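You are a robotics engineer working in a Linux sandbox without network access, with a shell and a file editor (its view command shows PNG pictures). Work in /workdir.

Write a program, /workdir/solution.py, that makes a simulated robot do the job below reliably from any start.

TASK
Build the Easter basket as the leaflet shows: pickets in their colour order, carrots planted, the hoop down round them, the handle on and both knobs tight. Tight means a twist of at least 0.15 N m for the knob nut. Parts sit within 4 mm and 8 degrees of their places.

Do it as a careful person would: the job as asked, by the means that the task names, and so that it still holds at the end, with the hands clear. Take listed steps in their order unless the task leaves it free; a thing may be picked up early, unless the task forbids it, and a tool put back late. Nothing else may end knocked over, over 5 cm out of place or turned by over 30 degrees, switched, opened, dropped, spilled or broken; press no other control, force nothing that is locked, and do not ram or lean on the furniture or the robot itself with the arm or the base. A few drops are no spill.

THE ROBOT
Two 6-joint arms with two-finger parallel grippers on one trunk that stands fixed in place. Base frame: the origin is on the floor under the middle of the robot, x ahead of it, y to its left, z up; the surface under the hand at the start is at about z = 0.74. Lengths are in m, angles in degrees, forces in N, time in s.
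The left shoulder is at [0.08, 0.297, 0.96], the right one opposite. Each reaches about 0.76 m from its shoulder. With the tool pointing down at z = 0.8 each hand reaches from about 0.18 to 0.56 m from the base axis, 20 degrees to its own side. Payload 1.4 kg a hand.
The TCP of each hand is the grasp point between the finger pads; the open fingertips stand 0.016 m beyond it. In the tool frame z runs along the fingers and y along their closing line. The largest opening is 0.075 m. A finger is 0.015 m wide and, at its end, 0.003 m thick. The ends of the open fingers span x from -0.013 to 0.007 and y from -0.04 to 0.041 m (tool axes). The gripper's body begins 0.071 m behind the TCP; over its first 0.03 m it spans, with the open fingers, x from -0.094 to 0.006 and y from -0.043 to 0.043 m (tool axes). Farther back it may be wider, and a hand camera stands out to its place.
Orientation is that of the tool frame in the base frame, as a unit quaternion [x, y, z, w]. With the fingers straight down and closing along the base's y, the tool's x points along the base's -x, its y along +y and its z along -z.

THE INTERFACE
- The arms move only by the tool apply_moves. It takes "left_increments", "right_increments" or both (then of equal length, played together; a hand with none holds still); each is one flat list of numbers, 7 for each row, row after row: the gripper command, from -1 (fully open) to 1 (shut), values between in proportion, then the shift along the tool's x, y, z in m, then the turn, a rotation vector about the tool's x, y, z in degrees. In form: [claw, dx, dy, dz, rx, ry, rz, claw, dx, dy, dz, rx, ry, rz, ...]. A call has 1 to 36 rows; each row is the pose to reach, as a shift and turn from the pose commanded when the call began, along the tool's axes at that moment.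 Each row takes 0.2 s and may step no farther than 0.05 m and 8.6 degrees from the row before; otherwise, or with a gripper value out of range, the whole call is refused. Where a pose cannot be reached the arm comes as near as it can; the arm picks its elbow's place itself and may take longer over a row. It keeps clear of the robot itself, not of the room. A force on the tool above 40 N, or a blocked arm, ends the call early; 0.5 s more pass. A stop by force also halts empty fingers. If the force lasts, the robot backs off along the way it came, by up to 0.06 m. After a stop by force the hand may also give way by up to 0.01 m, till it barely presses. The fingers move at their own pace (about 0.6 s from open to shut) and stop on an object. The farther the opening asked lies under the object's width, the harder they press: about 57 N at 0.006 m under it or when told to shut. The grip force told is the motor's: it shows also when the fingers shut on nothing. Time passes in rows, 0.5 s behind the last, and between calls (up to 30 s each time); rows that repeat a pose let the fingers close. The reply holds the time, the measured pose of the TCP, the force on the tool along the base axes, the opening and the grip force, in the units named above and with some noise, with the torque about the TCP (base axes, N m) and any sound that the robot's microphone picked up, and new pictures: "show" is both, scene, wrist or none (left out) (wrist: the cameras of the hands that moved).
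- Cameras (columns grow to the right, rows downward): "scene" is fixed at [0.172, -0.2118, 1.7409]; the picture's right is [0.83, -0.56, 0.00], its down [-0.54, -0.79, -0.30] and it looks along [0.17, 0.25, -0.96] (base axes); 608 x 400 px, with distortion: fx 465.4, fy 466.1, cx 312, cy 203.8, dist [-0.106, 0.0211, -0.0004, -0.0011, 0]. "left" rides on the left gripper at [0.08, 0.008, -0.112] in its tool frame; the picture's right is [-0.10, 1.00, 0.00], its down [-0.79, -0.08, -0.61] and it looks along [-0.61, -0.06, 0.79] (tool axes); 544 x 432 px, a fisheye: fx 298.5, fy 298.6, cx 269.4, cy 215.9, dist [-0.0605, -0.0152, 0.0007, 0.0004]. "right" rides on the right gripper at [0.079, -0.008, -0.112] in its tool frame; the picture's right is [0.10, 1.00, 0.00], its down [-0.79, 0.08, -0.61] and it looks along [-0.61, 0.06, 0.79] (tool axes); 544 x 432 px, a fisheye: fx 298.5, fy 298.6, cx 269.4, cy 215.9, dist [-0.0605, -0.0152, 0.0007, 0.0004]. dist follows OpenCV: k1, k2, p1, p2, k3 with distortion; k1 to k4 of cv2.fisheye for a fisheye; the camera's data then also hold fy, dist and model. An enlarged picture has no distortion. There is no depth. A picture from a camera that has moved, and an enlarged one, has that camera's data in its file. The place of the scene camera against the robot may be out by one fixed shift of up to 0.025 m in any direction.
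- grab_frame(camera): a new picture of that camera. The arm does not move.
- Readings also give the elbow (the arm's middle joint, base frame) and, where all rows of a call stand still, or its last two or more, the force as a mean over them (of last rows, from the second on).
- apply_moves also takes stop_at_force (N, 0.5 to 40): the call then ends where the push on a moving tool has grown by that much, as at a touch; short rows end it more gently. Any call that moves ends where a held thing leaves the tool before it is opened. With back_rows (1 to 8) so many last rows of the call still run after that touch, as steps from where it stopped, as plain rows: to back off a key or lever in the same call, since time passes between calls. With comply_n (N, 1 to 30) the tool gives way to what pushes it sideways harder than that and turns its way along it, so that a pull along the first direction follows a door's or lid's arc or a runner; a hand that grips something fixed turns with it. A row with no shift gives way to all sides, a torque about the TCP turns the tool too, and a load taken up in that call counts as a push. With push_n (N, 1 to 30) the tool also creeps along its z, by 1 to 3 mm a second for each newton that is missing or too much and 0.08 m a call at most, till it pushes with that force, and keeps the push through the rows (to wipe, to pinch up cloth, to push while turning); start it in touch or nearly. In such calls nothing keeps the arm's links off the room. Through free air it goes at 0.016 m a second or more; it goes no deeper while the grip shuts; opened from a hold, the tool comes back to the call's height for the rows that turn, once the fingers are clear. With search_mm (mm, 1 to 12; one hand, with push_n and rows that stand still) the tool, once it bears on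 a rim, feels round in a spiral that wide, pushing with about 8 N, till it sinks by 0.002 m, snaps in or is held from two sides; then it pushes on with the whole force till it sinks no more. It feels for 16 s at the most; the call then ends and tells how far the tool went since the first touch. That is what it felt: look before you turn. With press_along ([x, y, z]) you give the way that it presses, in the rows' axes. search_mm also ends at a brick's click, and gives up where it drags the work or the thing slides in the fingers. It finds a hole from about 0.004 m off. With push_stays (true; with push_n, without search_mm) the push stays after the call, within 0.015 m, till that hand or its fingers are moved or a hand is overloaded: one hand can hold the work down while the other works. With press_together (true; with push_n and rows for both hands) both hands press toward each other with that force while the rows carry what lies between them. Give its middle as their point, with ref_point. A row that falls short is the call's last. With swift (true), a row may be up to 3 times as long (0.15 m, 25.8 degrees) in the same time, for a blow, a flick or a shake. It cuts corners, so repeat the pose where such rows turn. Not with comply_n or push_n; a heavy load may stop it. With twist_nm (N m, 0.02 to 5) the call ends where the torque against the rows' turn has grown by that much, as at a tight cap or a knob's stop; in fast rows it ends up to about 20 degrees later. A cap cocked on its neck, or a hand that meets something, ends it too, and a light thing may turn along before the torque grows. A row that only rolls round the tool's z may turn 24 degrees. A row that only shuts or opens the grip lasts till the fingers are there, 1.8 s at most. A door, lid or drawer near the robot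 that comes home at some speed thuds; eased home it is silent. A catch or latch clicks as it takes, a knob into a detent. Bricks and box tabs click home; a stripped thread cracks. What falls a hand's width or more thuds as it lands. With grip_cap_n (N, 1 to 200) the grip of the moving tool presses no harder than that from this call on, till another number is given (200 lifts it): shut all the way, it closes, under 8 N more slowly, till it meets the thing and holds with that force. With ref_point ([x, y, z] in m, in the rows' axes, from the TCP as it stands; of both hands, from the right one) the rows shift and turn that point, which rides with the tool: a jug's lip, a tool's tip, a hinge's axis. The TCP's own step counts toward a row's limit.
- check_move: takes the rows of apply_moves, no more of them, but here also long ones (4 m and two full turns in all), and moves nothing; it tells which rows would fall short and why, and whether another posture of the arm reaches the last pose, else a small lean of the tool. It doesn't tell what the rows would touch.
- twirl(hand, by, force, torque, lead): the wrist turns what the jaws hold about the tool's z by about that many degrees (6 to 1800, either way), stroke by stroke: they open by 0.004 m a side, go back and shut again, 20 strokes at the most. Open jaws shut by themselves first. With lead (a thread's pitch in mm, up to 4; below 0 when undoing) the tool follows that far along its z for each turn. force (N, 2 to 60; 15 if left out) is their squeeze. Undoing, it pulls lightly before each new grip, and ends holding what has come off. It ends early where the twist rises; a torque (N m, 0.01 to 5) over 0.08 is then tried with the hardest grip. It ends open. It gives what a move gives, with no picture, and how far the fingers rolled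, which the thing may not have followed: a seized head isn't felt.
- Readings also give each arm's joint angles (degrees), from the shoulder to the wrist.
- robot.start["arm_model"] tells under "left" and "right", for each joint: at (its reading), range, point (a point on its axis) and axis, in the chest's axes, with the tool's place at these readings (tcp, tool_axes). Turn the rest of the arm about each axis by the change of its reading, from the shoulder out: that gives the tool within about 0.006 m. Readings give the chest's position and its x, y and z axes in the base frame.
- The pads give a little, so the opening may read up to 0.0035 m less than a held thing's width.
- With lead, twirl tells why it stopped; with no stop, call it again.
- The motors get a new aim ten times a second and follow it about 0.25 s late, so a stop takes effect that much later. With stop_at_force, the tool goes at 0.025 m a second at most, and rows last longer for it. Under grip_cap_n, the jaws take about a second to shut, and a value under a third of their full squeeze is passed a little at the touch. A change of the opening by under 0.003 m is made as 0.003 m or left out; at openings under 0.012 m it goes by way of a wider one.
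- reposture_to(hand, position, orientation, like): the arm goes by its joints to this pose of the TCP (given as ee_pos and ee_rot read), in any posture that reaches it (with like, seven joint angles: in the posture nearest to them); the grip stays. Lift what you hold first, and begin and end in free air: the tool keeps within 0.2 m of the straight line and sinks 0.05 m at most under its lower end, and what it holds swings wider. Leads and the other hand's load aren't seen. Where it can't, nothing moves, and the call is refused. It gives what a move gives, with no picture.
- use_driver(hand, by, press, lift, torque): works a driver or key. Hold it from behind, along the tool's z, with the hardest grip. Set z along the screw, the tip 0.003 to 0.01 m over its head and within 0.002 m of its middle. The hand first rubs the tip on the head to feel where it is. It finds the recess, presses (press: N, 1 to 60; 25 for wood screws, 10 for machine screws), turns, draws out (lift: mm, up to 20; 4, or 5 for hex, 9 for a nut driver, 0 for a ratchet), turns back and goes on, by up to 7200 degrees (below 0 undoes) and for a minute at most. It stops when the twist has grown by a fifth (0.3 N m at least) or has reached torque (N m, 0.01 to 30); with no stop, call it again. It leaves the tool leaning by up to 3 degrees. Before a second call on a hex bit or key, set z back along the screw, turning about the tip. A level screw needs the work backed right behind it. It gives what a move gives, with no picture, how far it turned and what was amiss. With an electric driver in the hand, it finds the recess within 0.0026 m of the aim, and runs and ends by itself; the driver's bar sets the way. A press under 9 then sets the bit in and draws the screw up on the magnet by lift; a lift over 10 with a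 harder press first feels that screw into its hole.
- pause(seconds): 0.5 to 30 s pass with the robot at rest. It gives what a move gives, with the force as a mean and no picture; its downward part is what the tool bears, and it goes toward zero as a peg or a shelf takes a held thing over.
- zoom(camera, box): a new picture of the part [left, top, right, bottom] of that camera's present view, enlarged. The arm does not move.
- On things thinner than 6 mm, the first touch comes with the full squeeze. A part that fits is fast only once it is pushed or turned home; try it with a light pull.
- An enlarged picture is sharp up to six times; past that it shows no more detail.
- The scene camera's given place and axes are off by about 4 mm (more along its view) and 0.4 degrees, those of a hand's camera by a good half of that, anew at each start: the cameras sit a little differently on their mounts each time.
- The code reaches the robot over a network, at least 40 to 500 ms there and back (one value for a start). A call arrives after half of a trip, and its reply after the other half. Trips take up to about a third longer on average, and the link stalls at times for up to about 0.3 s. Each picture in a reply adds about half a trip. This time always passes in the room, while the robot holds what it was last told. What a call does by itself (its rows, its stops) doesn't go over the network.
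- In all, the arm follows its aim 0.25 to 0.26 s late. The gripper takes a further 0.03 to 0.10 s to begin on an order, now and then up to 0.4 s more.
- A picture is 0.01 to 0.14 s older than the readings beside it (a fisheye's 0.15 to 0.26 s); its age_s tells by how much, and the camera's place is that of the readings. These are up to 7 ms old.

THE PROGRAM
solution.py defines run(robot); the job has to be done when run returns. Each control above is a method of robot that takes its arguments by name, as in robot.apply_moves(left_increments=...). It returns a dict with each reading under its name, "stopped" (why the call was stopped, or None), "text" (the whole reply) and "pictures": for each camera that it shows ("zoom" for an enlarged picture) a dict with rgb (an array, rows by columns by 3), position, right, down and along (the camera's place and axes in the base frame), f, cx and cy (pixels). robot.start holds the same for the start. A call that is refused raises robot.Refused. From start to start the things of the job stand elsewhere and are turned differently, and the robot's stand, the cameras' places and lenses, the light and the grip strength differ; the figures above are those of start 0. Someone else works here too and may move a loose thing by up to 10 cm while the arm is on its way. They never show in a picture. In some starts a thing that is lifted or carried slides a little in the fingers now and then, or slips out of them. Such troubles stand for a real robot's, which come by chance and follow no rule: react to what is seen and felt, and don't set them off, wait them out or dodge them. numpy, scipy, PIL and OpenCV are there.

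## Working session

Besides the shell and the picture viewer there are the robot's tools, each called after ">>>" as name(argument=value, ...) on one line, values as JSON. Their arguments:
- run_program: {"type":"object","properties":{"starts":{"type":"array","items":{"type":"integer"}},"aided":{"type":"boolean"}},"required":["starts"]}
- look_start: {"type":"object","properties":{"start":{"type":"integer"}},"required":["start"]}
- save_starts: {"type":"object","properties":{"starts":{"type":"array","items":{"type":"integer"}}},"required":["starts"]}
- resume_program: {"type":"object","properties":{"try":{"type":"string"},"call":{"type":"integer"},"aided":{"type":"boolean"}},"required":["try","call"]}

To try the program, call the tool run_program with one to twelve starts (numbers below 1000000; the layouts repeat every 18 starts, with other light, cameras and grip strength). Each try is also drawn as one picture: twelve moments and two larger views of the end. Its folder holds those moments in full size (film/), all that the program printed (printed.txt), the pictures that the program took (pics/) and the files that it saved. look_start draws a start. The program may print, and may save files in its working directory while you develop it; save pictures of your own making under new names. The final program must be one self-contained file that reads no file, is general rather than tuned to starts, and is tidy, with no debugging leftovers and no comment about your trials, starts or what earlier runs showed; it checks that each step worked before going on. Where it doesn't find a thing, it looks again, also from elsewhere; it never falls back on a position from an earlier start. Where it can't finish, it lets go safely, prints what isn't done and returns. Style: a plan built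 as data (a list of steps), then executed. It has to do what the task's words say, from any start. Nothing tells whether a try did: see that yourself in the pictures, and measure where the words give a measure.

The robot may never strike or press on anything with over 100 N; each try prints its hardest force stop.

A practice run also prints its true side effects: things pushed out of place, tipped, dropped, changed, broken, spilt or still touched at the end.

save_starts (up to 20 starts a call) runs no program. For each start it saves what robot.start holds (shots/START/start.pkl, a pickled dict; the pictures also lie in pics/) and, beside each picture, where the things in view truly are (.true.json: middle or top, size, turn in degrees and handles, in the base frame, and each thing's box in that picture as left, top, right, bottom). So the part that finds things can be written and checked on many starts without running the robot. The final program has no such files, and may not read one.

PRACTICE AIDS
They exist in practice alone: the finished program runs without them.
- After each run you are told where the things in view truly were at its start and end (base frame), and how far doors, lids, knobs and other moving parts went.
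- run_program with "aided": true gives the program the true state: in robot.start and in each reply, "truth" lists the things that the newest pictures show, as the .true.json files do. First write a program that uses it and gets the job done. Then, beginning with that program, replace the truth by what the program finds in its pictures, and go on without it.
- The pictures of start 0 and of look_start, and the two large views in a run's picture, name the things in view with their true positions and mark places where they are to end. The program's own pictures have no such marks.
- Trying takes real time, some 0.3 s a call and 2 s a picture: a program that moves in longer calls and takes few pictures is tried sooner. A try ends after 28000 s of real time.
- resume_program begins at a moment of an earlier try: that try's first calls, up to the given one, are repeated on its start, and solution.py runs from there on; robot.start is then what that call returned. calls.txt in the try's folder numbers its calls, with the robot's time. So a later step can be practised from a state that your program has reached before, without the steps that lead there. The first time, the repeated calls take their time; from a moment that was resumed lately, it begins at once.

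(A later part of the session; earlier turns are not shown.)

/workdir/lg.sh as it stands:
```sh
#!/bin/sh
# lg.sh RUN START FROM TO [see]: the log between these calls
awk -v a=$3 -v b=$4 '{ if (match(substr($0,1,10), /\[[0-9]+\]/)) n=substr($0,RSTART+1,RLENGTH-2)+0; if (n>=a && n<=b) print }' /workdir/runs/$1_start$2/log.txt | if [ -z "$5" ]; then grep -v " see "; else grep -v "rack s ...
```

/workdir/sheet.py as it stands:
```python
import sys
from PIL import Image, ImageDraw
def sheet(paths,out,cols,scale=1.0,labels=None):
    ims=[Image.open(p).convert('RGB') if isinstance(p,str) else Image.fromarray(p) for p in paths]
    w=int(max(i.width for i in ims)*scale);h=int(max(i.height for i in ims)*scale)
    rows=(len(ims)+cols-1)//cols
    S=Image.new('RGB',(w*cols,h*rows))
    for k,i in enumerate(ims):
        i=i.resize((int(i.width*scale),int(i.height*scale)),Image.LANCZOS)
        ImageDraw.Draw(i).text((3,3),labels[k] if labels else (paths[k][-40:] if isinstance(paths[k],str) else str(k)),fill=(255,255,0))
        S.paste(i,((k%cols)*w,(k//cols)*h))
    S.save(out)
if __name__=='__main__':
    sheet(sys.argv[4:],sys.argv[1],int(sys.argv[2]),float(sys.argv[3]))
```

```bash
cd /workdir && cat src/j_hands.py
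```

```text
PRESS = 10.0
SWAY = doubt(0, (3, 0, 0))
TIGHT_TWIST, JOINT_DRAG, TWIST_PER_DEGREE = 0.15, 0.1, 0.01
TIGHT_READING = 1.5 * TIGHT_TWIST + JOINT_DRAG


class Handler(Finder):
    """Takes things and puts them into their seats."""

    def approach(self, hand, thing, grasp, variant, upright=False):
        """Bring the open fingers round a thing, looking on the way; they lean as it does, or else as its seat does."""
        def tool(back):
            at = thing.pose() @ variant @ grasp.at
            if upright:
                at = pose((thing.seat.pose() @ variant @ grasp.at)[:3, :3], at[:3, 3])
            return at @ at_mm(z=-back)

        self.partner(hand).park()
        hand.travel(tool(grasp.approach), grasp.open)
        self.look(hand, thing.parent, thing)
        if np.linalg.norm(gap(tool(0), hand.pose())[:2]) > 3 * MM:
            hand.glide(tool(grasp.approach), free=True)
            self.look(hand, thing.parent, thing)
        hand.glide(tool(18), 4 * MM, free=True)
        self.look_closely(hand, thing.parent, thing)
        hand.glide(tool(0), 4 * MM)

    def look_closely(self, hand, host, thing):
        self.look(hand, host, thing, marks=thing.corners() if thing.shape.size < SMALL else None)

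    def pinch(self, hand, thing, grasp, variant):
        self.look_closely(hand, thing.parent, thing)
        tool = thing.pose() @ variant @ grasp.at
        if np.linalg.norm(gap(tool, hand.pose())[:3] * (1, 1, 0.6)) > 1.2 * MM:
            hand.glide(tool, 2 * MM)
        hand.grip(grasp.shut)
        if not hand.holds(grasp):
            raise Trouble(f"the fingers missed the {thing.name}")

    def take(self, hand, thing, grasp, variant):
        try:
            self.approach(hand, thing, grasp, variant)
            self.pinch(hand, thing, grasp, variant)
        except Trouble:
            grasp.cost += 0.7 * thing.found
            self.withdraw(hand, grasp)
            raise
        self.hold(hand, thing, grasp, variant)

    def hold(self, hand, thing, grasp, variant):
        """The fingers have closed and centred the thing between them; lift it clear."""
        depth, host = thing.depth(), thing.parent
        off = gap(variant @ grasp.at, inverse(thing.pose()) @ hand.pose()) * (1, 0, 1, 0, 1, 0) * (not grasp.rough)
        at = inverse(nudged(grasp.at if thing.kind.round else variant @ grasp.at, off))
        thing.put(hand, at, doubt_at(at, (1, 0.2, 1), (4, 3, 2) if grasp.rough else (0.3, 1.5, 0.4)))
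        hand.grasp, hand.failures = grasp, 0
        if host:
            self.jostle(host)
        clear, extra = at_mm(z=depth + 14) @ hand.pose(), 0.0
        for _ in range(3):
            hand.glide(shift(z=extra) @ clear, 3 * MM)
            missing = clear[2, 3] - hand.pose()[2, 3]
            if missing < 7 * MM:
                break
            extra += missing
        self.look_closely(hand, host, thing)

    def feel_for(self, hand, thing):
        """A thing is still in the fingers, but not as it was: measure it there anew."""
        self.rise(hand)
        view, before = self.wide_view(hand), thing.at
        for wider in (4, 16):
            thing.put(hand, before, thing.unrest() * wider + doubt(1, 2))
            if self.cell.measure(view, thing):
                break
        else:
            thing.put(hand, before, thing.unrest())
        thing.found = True

    @staticmethod
    def jostle(thing, millimetres=0.7):
        """A touch may have shifted what the thing stands on."""
        while thing.parent:
            thing = thing.parent
        thing.loosen(doubt_at(pose(thing.at[:3, :3]), (millimetres, millimetres, 0), (0, 0, 0.6 * millimetres)))

    def let_go(self, hand, grasp):
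        """Open, and draw the fingers back the way they came."""
        hand.ease()
        hand.grip(grasp.open)
        hand.glide(hand.raised(hand.pose() @ at_mm(z=-grasp.approach), 0), 5 * MM)

    def withdraw(self, hand, grasp):
        """Let go, if the fingers are round anything at all."""
        if hand.room(hand.body(), hand.pose(), self.cell.cloud(hand)) < 12 * MM or hand.opening < grasp.open:
            self.let_go(hand, grasp)

    def lower(self, hand, thing, seat, variant):
        """Bring a held thing over its seat and down past every edge on the way."""
        def tool(height, aim=(0, 0, 0)):
            return at_mm(z=height) @ seat.pose() @ at_mm(*aim[:2]) @ about("z", aim[2]) @ variant @ inverse(thing.at)

        def marks(level):
            around = block((-25, 25), (-25, 25), (-12 - 70 * seat.watched, 25))
            return carry(at_mm(z=level) @ seat.pose(), (seat.marks[:, None] + around).reshape(-1, 3) * MM)

        def watch(level):
            for onlooker in filter(None, (witness, hand)):
                self.look(onlooker, seat.host, thing, marks=marks(level))

        def other_hand():
            keep_out = carry(tool(0), hand_shape(round(hand.width)).skin)
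            return self.call_witness(hand, carry(at_mm(z=seat.levels[-1]) @ seat.pose(), seat.marks * MM), keep_out)

        hand.travel(tool(seat.hover))
        self.look(hand, seat.host, thing)
        delicate = seat.watched or hand.grasp.rough or max(hand.failures, seat.failures) > 1
        witness = other_hand() if seat.levels and delicate else None
        for level in seat.levels:
            blocked, drift = [], np.zeros(3)
            while len(blocked) < 21:
                aim, anew = seat.next_aim(blocked), len(blocked) % 3 == 0 or len(blocked) == 1
                hand.glide(tool(level + (13 if anew else 8), aim - drift), 3 * MM)
                if len(blocked) == 3 and not delicate:
                    witness = other_hand()
                if anew:
                    watch(level)
                hand.glide(tool(level - 8, aim - drift), 4 * MM)
                self.jostle(seat.host)
                if seat.spin:
                    watch(level)
                miss = seat.miss(thing)
                if miss.height < max(level - 3.5, seat.release + 1.5):
                    break
                blocked.append(np.array([miss.x, miss.y, miss.turn]))
                drift += np.clip(blocked[-1] - aim, -1, 1) * (0.4, 0.4, 0.4 * (len(seat.marks) > 1))
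                thing.loosen(thing.unrest() / 100)
            else:
                hand.glide(tool(seat.hover), 3 * MM)
                raise Trouble(f"the {thing.name} does not go down")
        for push in (3, 4, 6):
            if not seat.spin:
                hand.glide(tool(seat.release - push * (seat.release == 0)), 2 * MM)
            if seat.miss(thing).height < seat.release + seat.leeway:
                return
            thing.loosen(thing.unrest() / 10)
            watch(seat.release)
        hand.glide(tool(seat.hover), 3 * MM)
        raise Trouble(f"the {thing.name} stops short of its seat")

    def place(self, hand, thing, seat, variant):
        self.lower(hand, thing, seat, variant)
        if seat.host:
            self.settle(thing, seat, variant)
        else:
            miss = seat.at @ variant @ inverse(thing.pose())
            at = spun(seat.at @ variant, seat.at[:3, 3], yaw_of(miss))
            at[:2, 3] = thing.pose()[:2, 3]
            thing.put(None, at, doubt_at(pose(at[:3, :3]), (5, 5, 0.2), (0.05, 0.05, 3)))
        self.let_go(hand, hand.grasp)
        self.look(hand, seat.host, thing)
        if seat.host and not seat.has(thing):
            raise Lost(thing)

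    def screw_on(self, hand, nut, seat, variant):
        """Set a nut on its stud and give it a first turn."""
        self.lower(hand, nut, seat, variant)
        self.settle(nut, seat, at_mm(z=seat.release))
        try:
            self.partner(hand).park()
            self.stroke(hand, nut, seat.spin)
        finally:
            self.let_go(hand, hand.grasp)

    def stroke(self, hand, nut, degrees):
        """Turn a gripped nut, pressing down so that the basket stays put. Returns the turn made and the twist felt."""
        start, done, twist = hand.pose(), 0.0, 0.0
        axis = carry(start, carry(inverse(start), nut.middle()) * (1, 0, 1))
        while done < degrees and twist < TIGHT_READING:
            free = (nut.seat.miss(nut).height - 1.5) / PITCH * 360
            step = min(degrees - done, max(free, np.clip((TIGHT_READING + 0.03 - twist) / TWIST_PER_DEGREE, 5, 24)))
            angles = np.r_[np.linspace(done, done + step, int(step / 7) + 2)[1:], [done + step] * 2]
            hand.sweep([spun(start, axis, a) for a in angles], press=PRESS)
            done, twist = done + step, hand.moment[2]
            nut.at = nut.at @ at_mm(z=-step / 360 * PITCH)
        nut.loosen(doubt((0, 0, 0.15), 0))
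        self.jostle(nut, 2.5)
        return done, twist

    def tighten(self, nut, seat):
        """Screw a nut down stroke by stroke, till it resists with the twist that is asked for."""
        ways = [(*plan_touch(self.cell, nut, nut.kind.grasps, spin), spin) for spin in (165, 135, 105, 75, 45)]
        _, hand, grasp, variant, spin = min(ways, key=lambda way: way[0] + 700 / way[-1])
        if not hand:
            raise Trouble("no way to turn the knob nut")
        try:
            self.approach(hand, nut, grasp, variant)
            for _ in range(int(9 * 360 / spin)):
                self.pinch(hand, nut, grasp, variant)
                done, twist = self.stroke(hand, nut, spin)
                if twist >= TIGHT_READING:
                    return
                hand.ease()
                hand.grip(grasp.open)
                self.look_closely(hand, seat.host, nut)
                hand.sweep([nut.pose() @ about("z", -a) @ variant @ grasp.at for a in np.r_[np.arange(done - 15, 0, -15), 0, 0]], swift=True)
            raise Trouble("the knob nut does not get tight")
        finally:
            self.withdraw(hand, grasp)

    def overhang(self, picket):
        """How far (mm) the tip of a planted picket may lie outward of upright."""
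        place, spread = self.cell.belief.expect(self.base, picket)
        tip = at_mm(z=PICKET_LENGTH)
        sideways = seen_from(tip)[1]
        return (abs((place @ tip)[1, 3]) + 2 * np.sqrt(sideways @ spread @ sideways)) / MM - ROW_Y

    def straighten(self, picket):
        """Push a planted picket upright with the outer one of the open fingers."""
        seat = picket.seat
        if picket.at[0, 0] < 0:
            picket.turn_round()
        _, hand, grasp, variant = plan_touch(self.cell, picket, [g for g in picket.kind.grasps if not g.rough])
        if hand:
            inward = at_mm(y=-np.sign(seat.at[1, 3]) * ((grasp.open - grasp.width) / 2 + 0.5))
            try:
                self.approach(hand, picket, grasp, variant, upright=True)
                hand.glide(seat.pose() @ inward @ variant @ grasp.at, 1.5 * MM)
            finally:
                self.withdraw(hand, grasp)
            self.settle(picket, seat)
            picket.loosen(SWAY)
            self.look_closely(hand, seat.host, picket)

    def stops(self, thing, goal):
        """Where the thing might be put down on its way, to be taken anew."""
        seats = [seat for seat in self.free_seats(thing) if seat is not goal and seat is not thing.seat]
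        room, rng = table_room(self.cell, [thing]), np.random.default_rng(0)
        for rest in thing.kind.rests[thing in self.pickets + self.carrots:]:
            poses, left = resting_places(room, thing.kind, rest, 5, range(0, 360, 30))
            seats += [Seat(None, at) for at in rng.permutation(poses[left > 18 * MM])[:60]]
        return seats

    def spare_place(self, thing):
        """Where a thing can be put aside: in its rack, or else nearby on the table."""
        seats = [seat for seat in self.stops(thing, None) if seat not in self.goals]
        for seat in sorted(seats, key=lambda seat: np.linalg.norm(seat.pose()[:3, 3] - thing.middle()) - bool(seat.host)):
            if plan_moves(self.cell, thing, seat, [])[1]:
                return seat
        raise Trouble(f"no room for the {thing.name}")

    def moves_for(self, thing, goal):
        cost, moves = plan_moves(self.cell, thing, goal, [])
        if cost < 12 + 2 * (thing.parent in self.hands) or moves and thing is self.base:
            return cost, moves
        return plan_moves(self.cell, thing, goal, self.stops(thing, goal))

    def bring(self, thing, goal, finish):
        """Take the thing and carry it to its goal, by way of stops if need be; `finish` puts it there."""
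        for _ in range(8):
            moves = self.moves_for(thing, goal)[1]
            if not moves:
                raise Trouble(f"no way to bring the {thing.name}")
            seat, hand, grasp, variant = moves[thing.parent in self.hands]
            if thing.parent is not hand:
                self.take(hand, thing, grasp, variant)
            elif seat is goal:
                hand.failures += 1
                return finish(hand, thing, seat, variant)
            else:
                seat.failures += 1
                self.place(hand, thing, seat, variant)
                seat.failures -= 1
        raise Trouble(f"the {thing.name} does not get to its place")
```

```bash
cd /workdir && cat src/k_build.py src/z_main.py; cat mk.sh; cat dev/log.py
```

```text
# ---------------------------------------------------------------- the plan

Step = collections.namedtuple("Step", "title parts seat action finish prepare last_move", defaults=("place", None, None, False))
PATIENCE, BOTHER = 8, 1.5
SUNK, INTO_HOLE = PLATE - HOLE_DEPTH, {"levels": [HOLE_DEPTH]}
OVER_POSTS = {"marks": [(-POST_X, 0, 0), (POST_X, 0, 0)], "watched": True}
NUT_SEAT = POST_TOP + HANDLE_FOOT

PLAN = [
    Step("far row of pickets", [(f"{c} picket", (x, ROW_Y, SUNK)) for c, x in zip(COLOURS[::-1], SLOT_X)], INTO_HOLE),
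    Step("outer carrots", [("carrot", (x, 0, SUNK)) for x in HOLE_X[::2]], INTO_HOLE),
    Step("middle carrot", [("carrot", (HOLE_X[1], 0, SUNK))], INTO_HOLE),
    Step("near row of pickets", [(f"{c} picket", (x, -ROW_Y, SUNK)) for c, x in zip(COLOURS, SLOT_X)], INTO_HOLE),
    Step("hoop", [("hoop", (0, 0, SHOULDER))], {"levels": [STUD_TOP - SHOULDER, POST_TOP - SHOULDER], "release": 27.0, **OVER_POSTS},
         prepare="straighten_pickets"),
    Step("handle", [("handle", (0, 0, POST_TOP))], {"levels": [STUD_TOP - POST_TOP], **OVER_POSTS}, last_move=True),
    Step("knobs", [("knob nut", (x, 0, NUT_SEAT)) for x in (-POST_X, POST_X)],
         {"levels": [STUD_TOP - NUT_SEAT], "release": 6.0, "watched": True, "spin": 75}, "screw_on", "tighten"),
]


class Builder(Handler):
    """Works through the plan."""

    def __init__(self, robot, plan):
        super().__init__(robot)
        self.plan, self.fitted, self.tables, self.ready_for = plan, {}, {}, None
        self.seats = [[Seat(self.base, at_mm(*at), kind=self.cell.kinds[kind], **step.seat) for kind, at in step.parts]
                      for step in plan]
        self.goals = sum(self.seats, [])

    def spare(self, goal):
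        return [t for t in self.cell.things if t.kind is goal.kind and t not in self.fitted.values()]

    def handicaps(self, goal):
        """The better grasps for a goal, and how narrow each is there once the rest of that step is done."""
        if goal not in self.tables:
            k = next(k for k, goals in enumerate(self.seats) if goal in goals)
            others = [carry(other.at, other.kind.shape.skin) for other in sum(self.seats[:k + 1], []) if other is not goal]
            cloud, place = np.vstack([self.base.shape.skin, *others]), at_mm(z=goal.release) @ goal.at
            grasps = [g for g in goal.kind.grasps if g.cost < 1.6 and not g.rough][::2 if goal.spin else 1]
            variants = goal.kind.variants[::3 if goal.spin else 1]
            table = np.array([[narrowness(Body.clearance, cloud, place, goal, g, v) for v in variants] for g in grasps])
            table = table if goal.kind.round else np.minimum(table, 2)
            usable = np.isfinite(table).any(0)
            self.tables[goal] = grasps, variants[usable], table[:, usable]
        return self.tables[goal]

    def awkwardness(self, poses, goals):
        """How ill the base at each of these poses would suit the worst of these goals."""
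        worst = np.zeros(len(poses))
        for goal in goals:
            if goal not in self.fitted:
                grasps, variants, table = self.handicaps(goal)
                now = [Seat(None, t.pose()) for t in self.spare(goal)]
                then = [Seat(None, at @ goal.at, goal.levels, goal.release, spin=2 * goal.spin) for at in poses]
                costs = []
                for hand in self.hands:
                    taking = reach_costs(hand, now, grasps, goal.kind.variants).min((0, 2))
                    taking = np.minimum(taking, 5 if self.spare(goal)[0] in self.loose else 9) - [g.cost for g in grasps]
                    costs.append((taking + (reach_costs(hand, then, grasps, variants) + table).min(2)).min(1))
                worst = np.maximum(worst, np.min(costs, 0))
        return worst

    def rehearse(self, at, steps):
        """By how much the rest of these steps would be harder than easy, were the base at that pose."""
        trial = copy.deepcopy(self, {id(x): x for x in (self.cell.robot, self.tables, *self.cell.kinds.values())})
        trial.base.put(None, at, SEATED)
        excess = 0.0
        for k in steps:
            while trial.todo(k):
                cost, goal, thing = trial.next_part(trial.todo(k))
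                trial.settle(thing, goal)
                trial.fitted[goal], excess = thing, excess + np.clip(cost - 3, 0, 30)
        return excess

    def station(self, k):
        """The pose in which the base suits step k best, with an eye to the later steps and to the bother of moving it."""
        base, steps = self.base, range(k, len(self.plan) if self.plan[k].last_move else k + 1)

        def rough_costs(poses):
            costs = np.minimum(self.awkwardness(poses, sum(self.seats[k:steps.stop], [])), 20)
            order = np.argsort(costs)[:250]
            later = [np.minimum(self.awkwardness(poses[order], goals), 7) for goals in self.seats[steps.stop:]]
            return order, costs[order] + 0.6 * sum(later)

        stays = base.pose() @ base.kind.variants[:1 if self.cell.riders(base) else 2]
        options = [(cost + self.rehearse(stays[i], steps), stays[i]) for i, cost in zip(*rough_costs(stays)) if not base.parent]
        poses, room = resting_places(table_room(self.cell, [base]), base.kind, np.eye(4), 3, range(0, 360, 15))
        poses, room, tried = poses[room > 8 * MM], room[room > 8 * MM], []
        order, costs = rough_costs(poses) if len(poses) else ([], 0)
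        for cost, i in sorted(zip(costs + 4 * np.exp(-room[order] / (12 * MM)) + BOTHER, order)):
            best = min((option[0] for option in options), default=np.inf)
            if cost < best and len(tried) < 10 and all(abs(gap(at, poses[i]) * (1, 1, 0, 0, 0, 0.1)).max() > 0.02 for at in tried):
                cost += plan_moves(self.cell, base, Seat(None, poses[i]), [])[0]
                if cost < best:
                    tried.append(poses[i])
                    options.append((cost + self.rehearse(poses[i], steps), poses[i]))
        if not options:
            raise Trouble("no room for the base")
        return min(options, key=lambda option: option[0])[1]

    def set_up(self, k):
        """Put the base where it suits step k."""
        seat = Seat(None, self.station(k))
        if np.abs(seat.miss(self.base)).max() > 0.1:
            self.bring(self.base, seat, self.place)
            if self.fitted:
                self.inspect()
        if self.base.pose()[:3, 0] @ seat.at[:3, 0] < 0:
            self.base.turn_round()
        self.ready_for = k

    def todo(self, k):
        return [goal for goal in self.seats[k] if goal not in self.fitted]

    def next_part(self, goals):
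        """The cost, the goal and the part: what is begun first, else the farthest goal, so that no neighbour hides it."""
        pairs = [(goal, thing) for goal in goals for thing in self.spare(goal)]
        pairs = ([(goal, thing) for goal, thing in pairs if thing.parent in self.hands and not self.occupant(goal)]
                 or [(goal, thing) for goal, thing in pairs if thing.seat is goal]
                 or [(goal, thing) for goal, thing in pairs if thing.seat in self.goals] or pairs)
        last = max((goal for goal, _ in pairs), key=lambda g: np.linalg.norm(g.pose()[:3, 3] - SHOULDER_AT["left"]))
        return min(((self.moves_for(thing, goal)[0], goal, thing) for goal, thing in pairs if goal is last), key=lambda part: part[0])

    def take_stock(self):
        """After trouble: notice what has left the fingers, and find whatever has got away."""
        for hand in self.hands:
            thing = hand.held()
            if thing and not hand.holds(hand.grasp):
                thing.found = False
                thing.put(None, thing.pose(), np.zeros((6, 6)))
                self.let_go(hand, hand.grasp)
            elif thing and not thing.found:
                self.feel_for(hand, thing)
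        for thing in self.loose + self.pickets + self.carrots:
            if not thing.found:
                self.locate(thing)
        self.fitted = {goal: thing for goal, thing in self.fitted.items() if goal.has(thing)}

    def clear_away(self, goals=()):
        """Put aside the parts that are in a hand or astray in the basket, unless these goals can use them."""
        held = [hand.held() for hand in self.hands if hand.held() not in (None, self.base)]
        strays = [t for t in self.cell.things if t.seat in self.goals and t not in self.fitted.values()
                  and (t.kind is not t.seat.kind or t.seat.watched and not t.seat.spin)]
        for thing in held + strays:
            if not any(goal.kind is thing.kind and self.occupant(goal) in (None, thing) for goal in goals):
                self.bring(thing, self.spare_place(thing), self.place)

    def straighten_pickets(self):
        """A picket that leans outward in its slot would catch the hoop."""
        for picket in self.pickets:
            picket.loosen(SWAY)
        self.inspect()
        for picket in self.pickets * 2:
            if self.overhang(picket) > 2.5:
                self.clear_away()
                self.straighten(picket)

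    def advance(self, k):
        """Fit one more part of step k."""
        step = self.plan[k]
        self.clear_away(self.todo(k))
        if self.ready_for != k and not any(hand.held() not in (None, self.base) for hand in self.hands):
            self.set_up(k)
        if step.prepare:
            getattr(self, step.prepare)()
        cost, goal, thing = self.next_part(self.todo(k))
        if cost == np.inf and thing.parent in self.hands:
            self.bring(thing, self.spare_place(thing), self.place)
            raise Trouble(f"the {thing.name} cannot be brought with the base as it stands")
        if not (step.finish and thing.seat is goal):
            self.bring(thing, goal, getattr(self, step.action))
        if step.finish:
            getattr(self, step.finish)(thing, goal)
        if not goal.has(thing):
            raise Trouble(f"the {thing.name} does not sit right")
        self.fitted[goal] = thing

    def inspect(self):
        """Look the basket over from both sides, and doubt each part that no view confirms."""
        verdicts = {thing: [] for thing in self.fitted.values()}
        for carrot in set(self.carrots) & set(verdicts):
            carrot.loosen(carrot.unrest() * np.repeat((0, 1), 3))
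        for other in self.hands:
            hand = self.call_witness(other, carry(self.base.pose(), [(0, 0, 0.19)]))
            if hand:
                self.look(hand, self.base)
                view = self.cell.view(hand.name, self.base.corners())
                for thing, seen in verdicts.items():
                    seen.append(self.cell.measure(view, thing))
        for goal, thing in self.fitted.items():
            if False in verdicts[thing] and True not in verdicts[thing] or not goal.has(thing):
                raise Lost(thing)

    def undone(self):
        return [k for k in range(len(self.plan)) if self.todo(k)]

    def work(self):
        """Do the steps in their order, each checked before the next, trying again after trouble."""
        troubles, checked, record = 0, 0, 0
        while troubles < PATIENCE and checked < len(self.plan):
            try:
                if not self.cell.backdrop.found:
                    self.survey()
                self.take_stock()
                k = min(self.undone(), default=len(self.plan))
                unchecked, checked = checked < k, min(checked, k)
                if unchecked:
                    self.inspect()
                    checked = k
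                else:
                    self.advance(k)
                if len(self.fitted) > record:
                    troubles, record = 0, len(self.fitted)
            except Trouble as trouble:
                troubles, self.ready_for = troubles + 1, None
                print(f"Trying again: {trouble}.")

    def stand_back(self):
        """Put down what is held, and take the hands away."""
        for hand in self.hands:
            thing = hand.held()
            with contextlib.suppress(Trouble):
                if thing:
                    self.bring(thing, self.spare_place(thing), self.place)
            with contextlib.suppress(Trouble):
                if hand.held():
                    hand.glide(shift(z=TABLE - thing.corners()[:, 2].min()) @ hand.pose(), stop_at_force=8)
            with contextlib.suppress(Trouble):
                if hand.held():
                    thing.put(None, thing.pose(), SEATED)
                    self.let_go(hand, hand.grasp)
                hand.park()


def run(robot):
    builder = Builder(robot, PLAN)
    try:
        builder.work()
    except Exception as error:
        print(f"Stopped by {error!r}.")
    builder.stand_back()
    undone = [PLAN[k].title for k in builder.undone()]
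    print(f"Not done: {', '.join(undone)}." if undone else "The basket is built.")
#!/bin/sh
# mk.sh LIMIT [NNN_startS call]
cd /workdir; if [ -n "$2" ]; then F="'$2/cp/$3.pkl'"; else F=None; fi
printf "PATIENCE = ${P:-1}\nLIMIT = $1\nFROM = $F\n" > dev/_cfg.py
./build.sh dev/rec.py dev/log.py dev/_cfg.py ${MAIN:-dev/y3.py}

def status(hand, tag, target=None):
    r = hand.cell.robot.last
    e = '' if target is None else 'err %s' % np.r_[(hand.pose()[:3, 3] - target[:3, 3]) / MM, gap(target, hand.pose())[3:] / DEG].round(1)
    print('[%d] t%.0f' % (hand.cell.robot.n, r['clock']), hand.name[0], tag, e, 'F', hand.force, 'M', hand.moment, 'w %.1f' % hand.width, hand.squeeze)
def _wrap(cls, name, before=None, after=None):
    old = getattr(cls, name)
    def new(self, *a, **k):
        if before: before(self, *a, **k)
        out = old(self, *a, **k)
        if after: after(self, *a, **k)
        return out
    setattr(cls, name, new)
def _gd(g):
    R = g.at[:3, :3] @ DOWN[:3, :3].T
    return 'tilt %.0f%s' % (lean_of(R), ' rough' * g.rough)
_wrap(Hand, 'glide', after=lambda h, t, *a, **k: status(h, 'glide z%.1f' % (t[2, 3] / MM - 740), t))
_wrap(Hand, 'travel', after=lambda h, t, *a, **k: status(h, 'travel %s' % t[:3, 3].round(3), t))
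_wrap(Hand, 'grip', after=lambda h, o, **k: status(h, 'grip %.0f' % o))
_wrap(Handler, 'take', before=lambda s, h, t, g, v: print('== TAKE', h.name, t.name, _gd(g), t.pose()[:3, 3].round(3)))
_wrap(Handler, 'lower', before=lambda s, h, t, seat, v: print('== LOWER', h.name, t.name, seat.host and seat.host.name, seat.pose()[:3, 3].round(3)),
      after=lambda s, h, t, seat, v: print('   miss', np.round(seat.miss(t), 1)))
_wrap(Hand, 'sweep', after=lambda h, t, *a, **k: status(h, 'sweep %d' % len(t), t[-1]))
_wrap(Handler, 'stroke', after=lambda s, h, t, d: print('   stroke', d, 'h %.1f' % t.seat.miss(t).height, 'base', (s.base.pose()[:2, 3] / MM).round(1), '%.1f' % yaw_of(s.base.pose())))
_wrap(Handler, 'approach', before=lambda s, h, t, g, v, **k: t.seat and t.seat.spin and print('== TIGHTEN', h.name, _gd(g)))
_na = Seat.next_aim
def _next_aim(s, blocked):
    a = _na(s, blocked)
    if blocked: print('   BLOCKED', len(blocked), blocked[-1].round(1), 'aim', a.round(1))
    return a
Seat.next_aim = _next_aim
_wrap(Builder, 'inspect', before=lambda s, **k: print('== INSPECT'), after=lambda s, **k: print('   worst', np.abs([g.miss(t) for g, t in s.fitted.items()]).max(0).round(1), 'carrots', [round(g.miss(t).lean, 1) for g, t in s.fitted.items() if t in s.carrots], np.round([s.overhang(p) for p in s.pickets], 1) if len(s.fitted) == 11 else ''))
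_wrap(Handler, 'straighten', before=lambda s, t: print('== NUDGE', t.name, '%.1f' % s.overhang(t)), after=lambda s, t: print('   now %.1f' % s.overhang(t)))
_wrap(Finder, 'locate', before=lambda s, t: print('== LOCATE', t.name, t.middle().round(3)), after=lambda s, t: print('   found at', t.middle().round(3), 'lean %.0f' % lean_of(t.pose())))
class _P(pickle.Pickler):
    def persistent_id(s, o):
        if isinstance(o, Rec): return 'Rec!'
        if isinstance(o, type) and globals().get(o.__name__) is o and o.__module__ == Cell.__module__: return o.__name__
class _Any:
    def __new__(c, *a): return object.__new__(c)
class _U(pickle.Unpickler):
    def persistent_load(s, n): return None if n == 'Rec!' else _Any if n == 'Step' else globals()[n]
def checkpoint(job):
    os.makedirs('cp', exist_ok=True)
    with open('cp/%d.pkl' % job.cell.robot.n, 'wb') as f: _P(f).dump((job, job.cell.robot.n))
    print('CHECKPOINT', job.cell.robot.n, 'fitted', len(job.fitted), 'real %.0f' % (time.time() - job.cell.robot.t0))
def restore(robot, path):
    job, n = _U(open(path, 'rb')).load(); job.cell.robot = Rec(robot); job.cell.robot.n = n
    fresh = kinds()
    for name, kind in job.cell.kinds.items(): kind.__dict__.update(fresh[name].__dict__)
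    for t in job.cell.things: t.__dict__.pop('shape', None)
    job.plan = PLAN
    for step, seats in zip(PLAN, job.seats):
        for (_, at), seat in zip(step.parts, seats):
            dz = at[2] * MM - seat.at[2, 3]; seat.at[2, 3] += dz
            seat.__init__(seat.host, seat.at, kind=seat.kind, **step.seat)
            if abs(dz) > 1e-6 and seat in job.fitted: job.settle(job.fitted[seat], seat)
    for seat in job.rack_slots + job.rack_holes: seat.__init__(seat.host, seat.at, seat.levels)
    for h in job.hands:
        h.load = h.burden()
        if h.grasp is not None and h.held(): h.grasp = min(h.held().kind.grasps, key=lambda g: abs(g.at - h.grasp.at).sum())
    return job
class Enough(Exception): pass
LIMIT = 99
def _adv(job, k):
    checkpoint(job)
    if len(job.fitted) >= LIMIT: raise Enough
_wrap(Builder, 'advance', before=_adv, after=lambda j, k: print('FITTED', *[(t.name, np.round(g.miss(t), 1)) for g, t in list(j.fitted.items())[-1:]]))
def drive(job, go):
    try: go()
    except Enough: pass
    except Exception: builtins.print(traceback.format_exc()[-700:])
    r = job.cell.robot
    builtins.print('fitted', len(job.fitted), 'calls', r.n, 'real %.0f busy %.0f' % (time.time() - r.t0, r.busy))
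```

```bash
cd /workdir && ./lg.sh 049 1017 1130 1260 | cut -c1-170
```

```text
(no output)
```

```bash
cd /workdir && cat lg.sh tr.sh; cat dev/rec.py | head -80; cat dev/y3.py
```

```text
#!/bin/sh
# lg.sh RUN START FROM TO [see]: the log between these calls
awk -v a=$3 -v b=$4 '{ if (match(substr($0,1,10), /\[[0-9]+\]/)) n=substr($0,RSTART+1,RLENGTH-2)+0; if (n>=a && n<=b) print }' /workdir/runs/$1_start$2/log.txt | if [ -z "$5" ]; then grep -v " see "; else grep -v "rack share"; fi | sed 's/  */ /g; s/ M \[[^]]*\]//; s/\[ /[/g; s/ \]/]/g' | cut -c1-140
#!/bin/sh
# tr.sh NNN... : the outline of runs
for d in /workdir/runs/$1_start${2:-*}; do echo "$(basename $d): $(python3 - $d <<'PY'
import sys,re
out=[];n=0
for l in open(sys.argv[1]+'/log.txt'):
    m=re.search(r'\[(\d+)\]',l[:12]); n=int(m[1]) if m else n
    if l.startswith('== TAKE'): w=l.split(); out.append(w[2][0]+':'+w[3][:4]+('*' if 'rough' in l else ''))
    elif 'BLOCKED' in l:
        k=l.split()[1]
        if k!='1': out.pop()
        out.append('b'+k)
    elif l.startswith('== LOWER') and ' base [' not in l: out.append('>stop')
    elif l.startswith('== TIGHTEN'): out.append('T'+l.split()[2][0])
    elif l.startswith('== NUDGE'): out.append('N%.0f'%float(l.split()[-1]))
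    elif l.startswith('== LOCATE'): out.append('LOC')
    elif l.startswith('Trying'): out.append('!!%d(%s)'%(n,l[14:80].strip()))
    elif l.startswith('FITTED'): out.append('+')
print(' '.join(out).replace(' +','+'), '| calls', n)
PY
)"; done


# ---- dev harness
import pickle, time, traceback, os, json, glob
np.set_printoptions(precision=3, suppress=True, linewidth=170)
U6 = np.r_[[MM] * 3, [DEG] * 3]
import builtins
_LOG = open('log.txt', 'w')
def print(*a, **k): builtins.print(*a, file=_LOG, flush=True)
class Rec:
    def __init__(s, robot):
        s.r, s.start, s.Refused, s.n, s.t0, s.busy = robot, robot.start, robot.Refused, 0, time.time(), 0
        s.f = open('rec.pkl', 'wb'); pickle.dump(('start', {}, robot.start), s.f); s.truth = robot.start.get('truth'); s.last = robot.start
    def __getattr__(s, m):
        if m.startswith('__'): raise AttributeError(m)
        def call(**kw):
            t = time.time(); s.n += 1
            r = getattr(s.r, m)(**kw); s.busy += time.time() - t
            pickle.dump((m, kw, r), s.f); s.f.flush()
            if r.get('truth'): s.truth = r['truth']
            if 'clock' in r and 'left_ee_pos' in r: s.last = r
            odd = [l for l in r['text'].split('\n') if l and not l.startswith(('clock', 'left', 'right', 'chest', 'every row'))]
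            if r.get('stopped') or (odd and m not in ('zoom', 'grab_frame')): print('   [%d] %s' % (s.n, m), r.get('stopped'), ' | '.join(odd)[:400])
            return r
        return call
    def __reduce__(s): return (int, (0,))
def dump_fit(cell, view, node, shape, fit, before):
    name = getattr(node, 'name', '?')
    g = gap(before, fit.place) / U6
    print('   [%d] see %s %s share %.2f/%.2f n %d moved %s' % (cell.robot.n, view.camera[0], name, fit.share, fit.fair, fit.count, g.round(1)))
    if hasattr(fit, 'outline'):
        if not hasattr(view, 'im'): view.im = cv2.resize(np.clip(view.rgb * 1.25, 0, 255).astype(np.uint8), None, fx=1.5, fy=1.5, interpolation=cv2.INTER_CUBIC)
        for p, l in zip(fit.outline.pixel, fit.like.max(1)):
            cv2.circle(view.im, tuple((((p + .5) * 1.5 - .5) * 16).round().astype(int).tolist()), 12, (0, 255, 0) if l > .4 else (255, 0, 0), -1, cv2.LINE_AA, 4)
        os.makedirs('ov', exist_ok=True); cv2.imwrite('ov/%03d.jpg' % cell.robot.n, view.im[..., ::-1])
_fit = Cell.fit
def _logged_fit(self, view, node, shape, *a, **k):
    before = self.belief.expect(self.cameras[view.camera], node)[0]
    fit = _fit(self, view, node, shape, *a, **k)
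    if fit.count >= 15 and (node not in self.hands.values() or fit.share < .7): dump_fit(self, view, node, shape, fit, before)
    return fit
Cell.fit = _logged_fit
def true_things(s):
    T = {}
    for f in glob.glob(f'/workdir/shots/{s % 18}/pics/*.true.json'):
        for t in json.load(open(f))['things']: T[t['name'], tuple(t['centre'])] = t
    return list(T.values())
def start_no(): return int(os.getcwd().split('start')[-1])
def compare(cell, s):
    T = true_things(s); out = []
    for t in cell.things:
        c = [np.array(u['centre']) for u in T if u['name'].endswith(t.name)]
        if c: out.append((t.name, round(min(np.linalg.norm(t.middle() - u) for u in c) / MM, 1) if t.found else None))
    return out
def run(robot):
    if FROM: job = restore(robot, '/workdir/runs/' + FROM)
    else: job = Builder(Rec(robot), PLAN)
    drive(job, lambda: (job.work(), job.stand_back()))
```

```bash
cd /workdir && sed -n 1150,1300p runs/049_start1017/log.txt | grep -v "rack share" | sed 's/  */ /g; s/ M \[[^]]*\]//; s/\[ /[/g; s/ \]/]/g' | cut -c1-150
```

```text
 [442] see r handle share 0.99/0.99 n 168 moved [0.3 0.5 0.4 0.6 0.1 0.2]
 [442] see r base share 1.00/1.00 n 38 moved [-0.2 -0.5 0.4 -0. 0. 0.1]
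== LOWER right handle base [0.497 -0.195 0.875]
[443] t810 r travel [0.498 -0.196 0.945] err [0.3 1.8 -4.2 -0.5 -0.6 -0.4] F [4.7 1.7 1.1] w 17.3 50.0
 [444] see r handle share 0.86/0.99 n 162 moved [0. 0.1 -0.2 0.2 -0.2 0.1]
 [444] see r knob nut share 1.00/1.00 n 78 moved [1.1 1.5 -0.8 0.1 -0.1 -0.1]
 [444] see r knob nut share 1.00/1.00 n 78 moved [-0.2 -1.2 -0.6 0. -0. 0.3]
[445] t816 l travel [0.489 0.006 0.98] err [2.2 2.7 1.1 -0.3 -0.2 0.] F [-3.9 0.8 -0.3] w 74.9 0.1
[446] t817 r glide z202.7 err [0.6 -0.7 -1.1 0.1 -0.1 0.1] F [4.5 0.6 0.4] w 17.3 49.9
 [447] see l base share 0.93/0.94 n 237 moved [-1.2 0.3 -0.8 0.1 -0.1 0.5]
 [447] see l handle share 0.82/0.90 n 175 moved [1.7 1.8 -1.1 -0. 0.5 0.2]
 [447] see l handle share 0.82/0.90 n 175 moved [2.3 1.4 -1. 0.1 0.5 0.3]
 [448] see r handle share 0.91/0.96 n 141 moved [-2. -0.1 1.1 0.1 -0.2 -0.1]
[449] t820 r glide z181.3 err [0.7 0.7 3.6 0.4 0.1 -0.] F [1.7 1.1 0.5] w 17.1 49.4
[450] t822 r glide z169.3 err [0.6 -0.1 3.7 0.2 -0. 0.1] F [2.8 1.2 6.7] w 17.1 50.2
 miss [-0.4 -0.7 0.7 0.2 -0.1]
[452] t824 r grip 32 F [0.2 -0.7 1.1] w 32.2 0.0
[453] t826 r glide z208.2 err [0.3 -0.4 -2.3 0. 0.1 -0.] F [-5.5 -2.3 -2.3] w 32.2 0.1
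 [454] see r base share 0.88/0.88 n 45 moved [-0.6 -0.1 -0.7 0.2 0.1 0.1]
 [454] see r handle share 0.63/0.66 n 156 moved [-0. 0.6 0.1 0.1 -0.5 -0.3]
 [454] see r handle share 0.63/0.66 n 156 moved [-0. 0.6 0.1 0.1 -0.6 -0.3]
 [454] see r knob nut share 1.00/1.00 n 78 moved [0.5 0.3 -0.3 0. -0. 0.]
 [454] see r knob nut share 1.00/1.00 n 79 moved [0.1 -0.5 -0.4 0. -0.1 0.1]
Trying again: the handle is not where it was.
== LOCATE handle [0.498 -0.195 0.892]
 [455] see l base share 0.75/0.76 n 267 moved [0.5 1.2 -0.4 0. 0. -0.]
 [455] see l base share 0.75/0.76 n 267 moved [0.3 1.4 -0.6 0. 0. -0.]
 [455] see l knob nut share 1.00/1.00 n 72 moved [0.4 0.4 -0.8 0. -0.1 -0.1]
 [455] see l handle share 0.29/0.72 n 82 moved [-4.9 8. -0. 9.3 -2.4 12.3]
 [455] see l handle share 0.56/0.60 n 52 moved [3.1 -8.5 19.8 -2.9 3.9 -9.4]
 [455] see l handle share 0.61/0.93 n 65 moved [7.4 21.7 17.3 2.3 -4.2 10.7]
 [455] see l handle share 0.80/0.88 n 193 moved [0.3 0.5 -0.1 -0.6 0.2 0.2]
 [455] see l handle share 0.79/0.87 n 190 moved [0.3 0.5 -6.1 -0.7 0.2 0.2]
 [455] see l handle share 0.80/0.88 n 190 moved [0.3 0.5 -12.1 -0.7 0.2 0.2]
 found at [0.497 -0.196 0.892] lean 1
CHECKPOINT 455 fitted 12 real 1048
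== TAKE right handle tilt 0 [0.497 -0.196 0.875]
[456] t839 l travel [0.25 0.45 1.] err [0.9 -1.9 -1.5 0.2 -0.1 0.2] F [1.2 0.9 1.1] w 74.9 0.1
[457] t840 r travel [0.496 -0.196 0.948] err [0.6 -1.7 -0.5 0.3 0.1 0.] F [-3.5 -0.8 -0.9] w 32.2 0.1
 [458] see r base share 0.92/0.92 n 44 moved [0.2 -0.5 0.5 0.2 -0.1 0.1]
 [458] see r handle share 0.63/0.67 n 155 moved [0.1 0.3 0.3 0.6 -0.2 -0.6]
 [458] see r handle share 0.65/0.68 n 156 moved [-0.1 0.3 0. 0.7 -0.7 -0.6]
 [458] see r knob nut share 1.00/1.00 n 78 moved [-0.1 0.4 -0.1 0. 0. -0.]
 [458] see r knob nut share 1.00/1.00 n 79 moved [0.1 -0.2 -0.2 0. -0. 0.]
Trying again: the handle is not where it was.
== LOCATE handle [0.497 -0.196 0.892]
 [459] see r base share 0.43/0.43 n 172 moved [0.7 0.2 -0.4 -0.1 0. -0.2]
 [459] see r base share 0.42/0.42 n 174 moved [1.1 1.5 -0.4 0.2 -0.1 -0.7]
 [459] see r hoop share 0.57/0.64 n 250 moved [-0.8 0.5 -0.3 0. 0. -0.1]
 [459] see r hoop share 0.58/0.66 n 251 moved [-0.8 0.5 -0.3 -0.3 -0. -0.1]
 [459] see r pink picket share 1.00/1.00 n 27 moved [-0.2 0.4 -0.2 -0.1 -0.1 0.1]
 [459] see r yellow picket share 0.96/0.96 n 42 moved [0.3 -0.1 -0.1 -0. 0.1 0.1]
 [459] see r blue picket share 0.97/0.97 n 53 moved [0.1 -0.3 0.6 -1. -0. 0.1]
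 [459] see r lilac picket share 0.77/0.77 n 49 moved [-0. -0.1 -0.1 -0. -0.1 -0.]
 [459] see r lilac picket share 0.76/0.76 n 50 moved [0.5 -0.2 -0.1 -0. -0.8 -0.2]
 [459] see r pink picket share 0.75/0.75 n 15 moved [-0. 0.3 0.3 -0.4 0. -0.3]
 [459] see r pink picket share 0.97/0.97 n 16 moved [-0. 0.2 0.1 -1.6 4.7 -1.]
 [459] see r yellow picket share 0.87/0.87 n 41 moved [0.2 0.5 0.2 -0.2 -0. -0.1]
 [459] see r blue picket share 1.00/1.00 n 36 moved [-0.2 0.1 0. -0.2 -0.1 0.2]
 [459] see r lilac picket share 0.97/0.97 n 34 moved [-0. -0.9 0.4 0.6 0.1 -0.]
 [459] see r carrot share 0.02/0.02 n 76 moved [0.1 0. -0.3 -0.6 0.3 -0.]
 [459] see r carrot share 0.18/0.18 n 84 moved [2.4 1.3 -0.4 -15.2 3.7 -0.3]
 [459] see r carrot share 0.11/0.11 n 55 moved [0.1 0.1 -0. -0. 0. -0.]
 [459] see r carrot share 0.05/0.05 n 40 moved [0. 0. -0. 2.3 5.6 0.1]
 [459] see r carrot share 0.16/0.16 n 61 moved [0. -0. 0. 0.1 0. -0.]
 [459] see r carrot share 0.17/0.23 n 82 moved [-1.3 2.1 0.5 -17.8 -12.6 -0.2]
 [459] see r knob nut share 1.00/1.00 n 78 moved [-0.1 0.2 -0. 0. -0. -0.]
 [459] see r knob nut share 1.00/1.00 n 79 moved [0. -0.1 -0.1 0. -0. 0.]
 [459] see r handle share 0.45/0.60 n 58 moved [30.8 0.1 -57.6 -4.5 3.1 -3.4]
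 [459] see r handle share 0.65/0.85 n 40 moved [12.5 -1.3 -71.6 -4.3 2.4 -3.6]
 [459] see r handle share 0.38/0.58 n 270 moved [4. -1.4 -6.4 -11.7 -2.3 3.]
 [459] see r handle share 0.14/0.19 n 65 moved [-7.5 -10.4 1.8 3.9 -0.2 -11.6]
 [459] see r handle share 0.63/0.66 n 156 moved [0.2 0.5 0. -0.2 -1. -0.4]
 [459] see r handle share 0.63/0.66 n 156 moved [0.1 0.4 -5.1 -0.1 -0.4 -0.3]
 [459] see r handle share 0.62/0.65 n 156 moved [0.1 0.4 -10.3 -0. 0.1 -0.3]
[460] t850 r travel [0.25 -0.45 1.] err [0. -3.2 0.2 0.8 0.1 -0.7] F [2.4 -1.8 0.9] w 32.2 0.1
 [461] see s base share 0.72/0.72 n 304 moved [0.3 0.1 0.6 0.3 0.1 -0.]
 [461] see s base share 0.72/0.72 n 304 moved [0.4 0.2 0.7 0.3 0.1 -0.1]
 [461] see s knob nut share 0.98/0.98 n 78 moved [-0.1 0. -0.1 -0. -0. -0.]
 [461] see s knob nut share 1.00/1.00 n 78 moved [0. -0.2 -0. 0. -0. 0.]
 [461] see s handle share 0.28/0.28 n 42 moved [15.7 -5.1 -14.7 0.6 -2.1 3.]
 [461] see s handle share 0.12/0.12 n 84 moved [3.9 -2.4 -3.6 -4.3 -0.3 -9.9]
 [461] see s handle share 0.05/0.05 n 57 moved [1.9 -0.1 -1.7 1.2 0.1 4.5]
 [461] see s handle share 0.07/0.07 n 57 moved [-0.8 -5.4 2. 0.4 -0.1 -3.1]
 [461] see s handle share 0.80/0.81 n 224 moved [1. -0.2 0.1 -0.9 0.9 -0.5]
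 [461] see s handle share 0.80/0.82 n 227 moved [1.2 0.1 -4.6 -1. 0.7 -0.4]
 [461] see s handle share 0.79/0.81 n 231 moved [1.4 0.5 -8.7 -1.2 0.6 -0.4]
 found at [0.497 -0.195 0.892] lean 1
CHECKPOINT 461 fitted 12 real 1073
== TAKE right handle tilt 0 [0.497 -0.195 0.875]
[462] t865 r travel [0.496 -0.194 0.948] err [1.2 -0.1 -0.9 -0.1 -0.3 0.3] F [-3.8 -2.6 -2.1] w 32.2 0.0
 [463] see r base share 0.96/0.96 n 43 moved [-0.1 -0.6 -0.3 0.1 -0. 0.2]
 [463] see r handle share 0.66/0.71 n 192 moved [-0.3 0.9 0.3 0.6 -0.7 0.2]
 [463] see r handle share 0.65/0.70 n 159 moved [-0.5 1. 0.1 0.8 -0.9 0.2]
 [463] see r knob nut share 1.00/1.00 n 78 moved [0.2 0.3 -0.3 0. -0. -0.]
 [463] see r knob nut share 1.00/1.00 n 79 moved [0. -0. -0.1 0. -0. 0.]
[464] t867 r glide z191.5 err [-0.8 0.6 -3.3 -0.3 0.1 0.1] F [-2.3 -0.9 1.1] w 32.2 0.1
 [465] see r base share 0.98/0.98 n 42 moved [-0.3 -0.4 -0.2 0. -0. -0.]
 [465] see r handle share 0.66/0.70 n 185 moved [-0.2 0.4 -0.1 0.3 -0. 0.1]
 [465] see r handle share 0.66/0.70 n 155 moved [-0.2 0.4 -0.2 0.6 -0.1 0.1]
 [465] see r knob nut share 1.00/1.00 n 78 moved [-0. 0.2 -0.1 0. 0. -0.]
 [465] see r knob nut share 1.00/1.00 n 78 moved [0.1 -0.1 -0.2 0. -0. 0.]
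Trying again: the handle is not where it was.
== LOCATE handle [0.497 -0.195 0.893]
[466] t869 r glide z201.6 err [0.3 0. -1.4 -0.1 0.1 -0.] F [0.6 -0.7 0.1] w 32.2 0.1
[467] t870 r glide z214.7 err [-1.1 -0.4 -2.8 -0. 0. -0.] F [-5. -2.7 -2.6] w 32.2 0.1
 [468] see r base share 0.46/0.46 n 175 moved [0.3 3.4 -0.2 0.5 -0. -0.7]
 [468] see r base share 0.48/0.48 n 175 moved [0.2 3. -0.2 0.4 -0. -1.]
 [468] see r hoop share 0.75/0.80 n 252 moved [-0.9 1.5 -0.3 0.2 0.1 -0.]
 [468] see r hoop share 0.76/0.81 n 257 moved [-0.9 1.5 -0.4 0.1 -0.1 -0.]
 [468] see r pink picket share 1.00/1.00 n 27 moved [0. 0. -0. -0. -0. -0.]
 [468] see r yellow picket share 1.00/1.00 n 35 moved [-0.1 0.3 -0.2 0. 0. 0.3]
 [468] see r blue picket share 0.99/0.99 n 60 moved [0.2 -0.3 -0.1 -0.2 0. -0.1]
 [468] see r lilac picket share 0.93/0.93 n 43 moved [-0.1 0.1 0. 0.1 -0.1 0.1]
 [468] see r pink picket share 0.94/0.94 n 25 moved [0.2 -0. 0.4 -0.3 0.1 0.6]
 [468] see r yellow picket share 0.88/0.88 n 42 moved [0.2 0.3 -0.1 0.3 0. -0.2]
 [468] see r blue picket share 1.00/1.00 n 32 moved [-0.1 -0.1 -0.1 -0. -0. -0.7]
 [468] see r lilac picket share 0.96/0.96 n 34 moved [-0.2 -1.1 0.5 0.5 0. 0.2]
 [468] see r carrot share 0.01/0.01 n 76 moved [0.2 0.1 -0.5 -1.1 0.7 -0.]
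 [468] see r carrot share 0.17/0.19 n 81 moved [-0.1 2.2 0.4 -12.8 15.7 0.1]
 [468] see r carrot share 0.00/0.00 n 58 moved [-0. -0. 0. 0. -0. 0.]
 [468] see r carrot share 0.14/0.14 n 54 moved [0.3 0.2 0.3 -12.6 24.4 0.1]
 [468] see r carrot share 0.10/0.10 n 62 moved [0. 0.1 -0.1 -0.1 0. 0.]
 [468] see r carrot share 0.29/0.37 n 82 moved [-1.3 1.7 0.4 -17.9 -11.7 -1.]
 [468] see r knob nut share 1.00/1.00 n 78 moved [-0. 0.2 -0.1 0. 0. -0.]
 [468] see r knob nut share 1.00/1.00 n 79 moved [-0. -0. 0. 0. 0. 0.]
 [468] see r handle share 0.62/0.96 n 33 moved [13. 0.3 -61.8 -5.2 2.9 -3.5]
 [468] see r handle share 0.58/0.67 n 55 moved [29.8 -1.6 -54.7 -7.6 2.8 -2.8]
 [468] see r handle share 0.47/0.64 n 132 moved [-3.1 4.3 -1.4 9.2 -3.5 4.6]
 [468] see r handle share 0.51/0.66 n 45 moved [33.1 -13.7 -64.1 -8.7 7.1 13.5]
 [468] see r handle share 0.62/0.65 n 178 moved [0.5 -0.4 0.2 -1.3 -0.7 -1.]
 [468] see r handle share 0.62/0.66 n 178 moved [0.4 -0.5 -4.5 -1.4 0.1 -1.]
 [468] see r handle share 0.62/0.65 n 179 moved [0.3 -0.6 -9.4 -1.5 0.8 -1.]
[469] t880 r travel [0.25 -0.45 1.] err [0.3 -1.5 0.3 0.6 0.1 -0.5] F [2.4 -1.6 2.] w 32.2 0.1
 [470] see s base share 0.71/0.71 n 309 moved [0. 0.1 0.1 0.1 0. -0.1]
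 [470] see s base share 0.71/0.71 n 309 moved [0.1 0.2 0.2 0.1 0.1 -0.2]
 [470] see s knob nut share 0.98/0.98 n 78 moved [-0.1 -0. -0. -0. -0. -0.]
```

```bash
cd /workdir && R=runs/049_start1017/ov; python3 sheet.py v/a.png 2 1.0 $R/454.jpg $R/459.jpg $R/455.jpg $R/461.jpg
```

```text
(no output)
```

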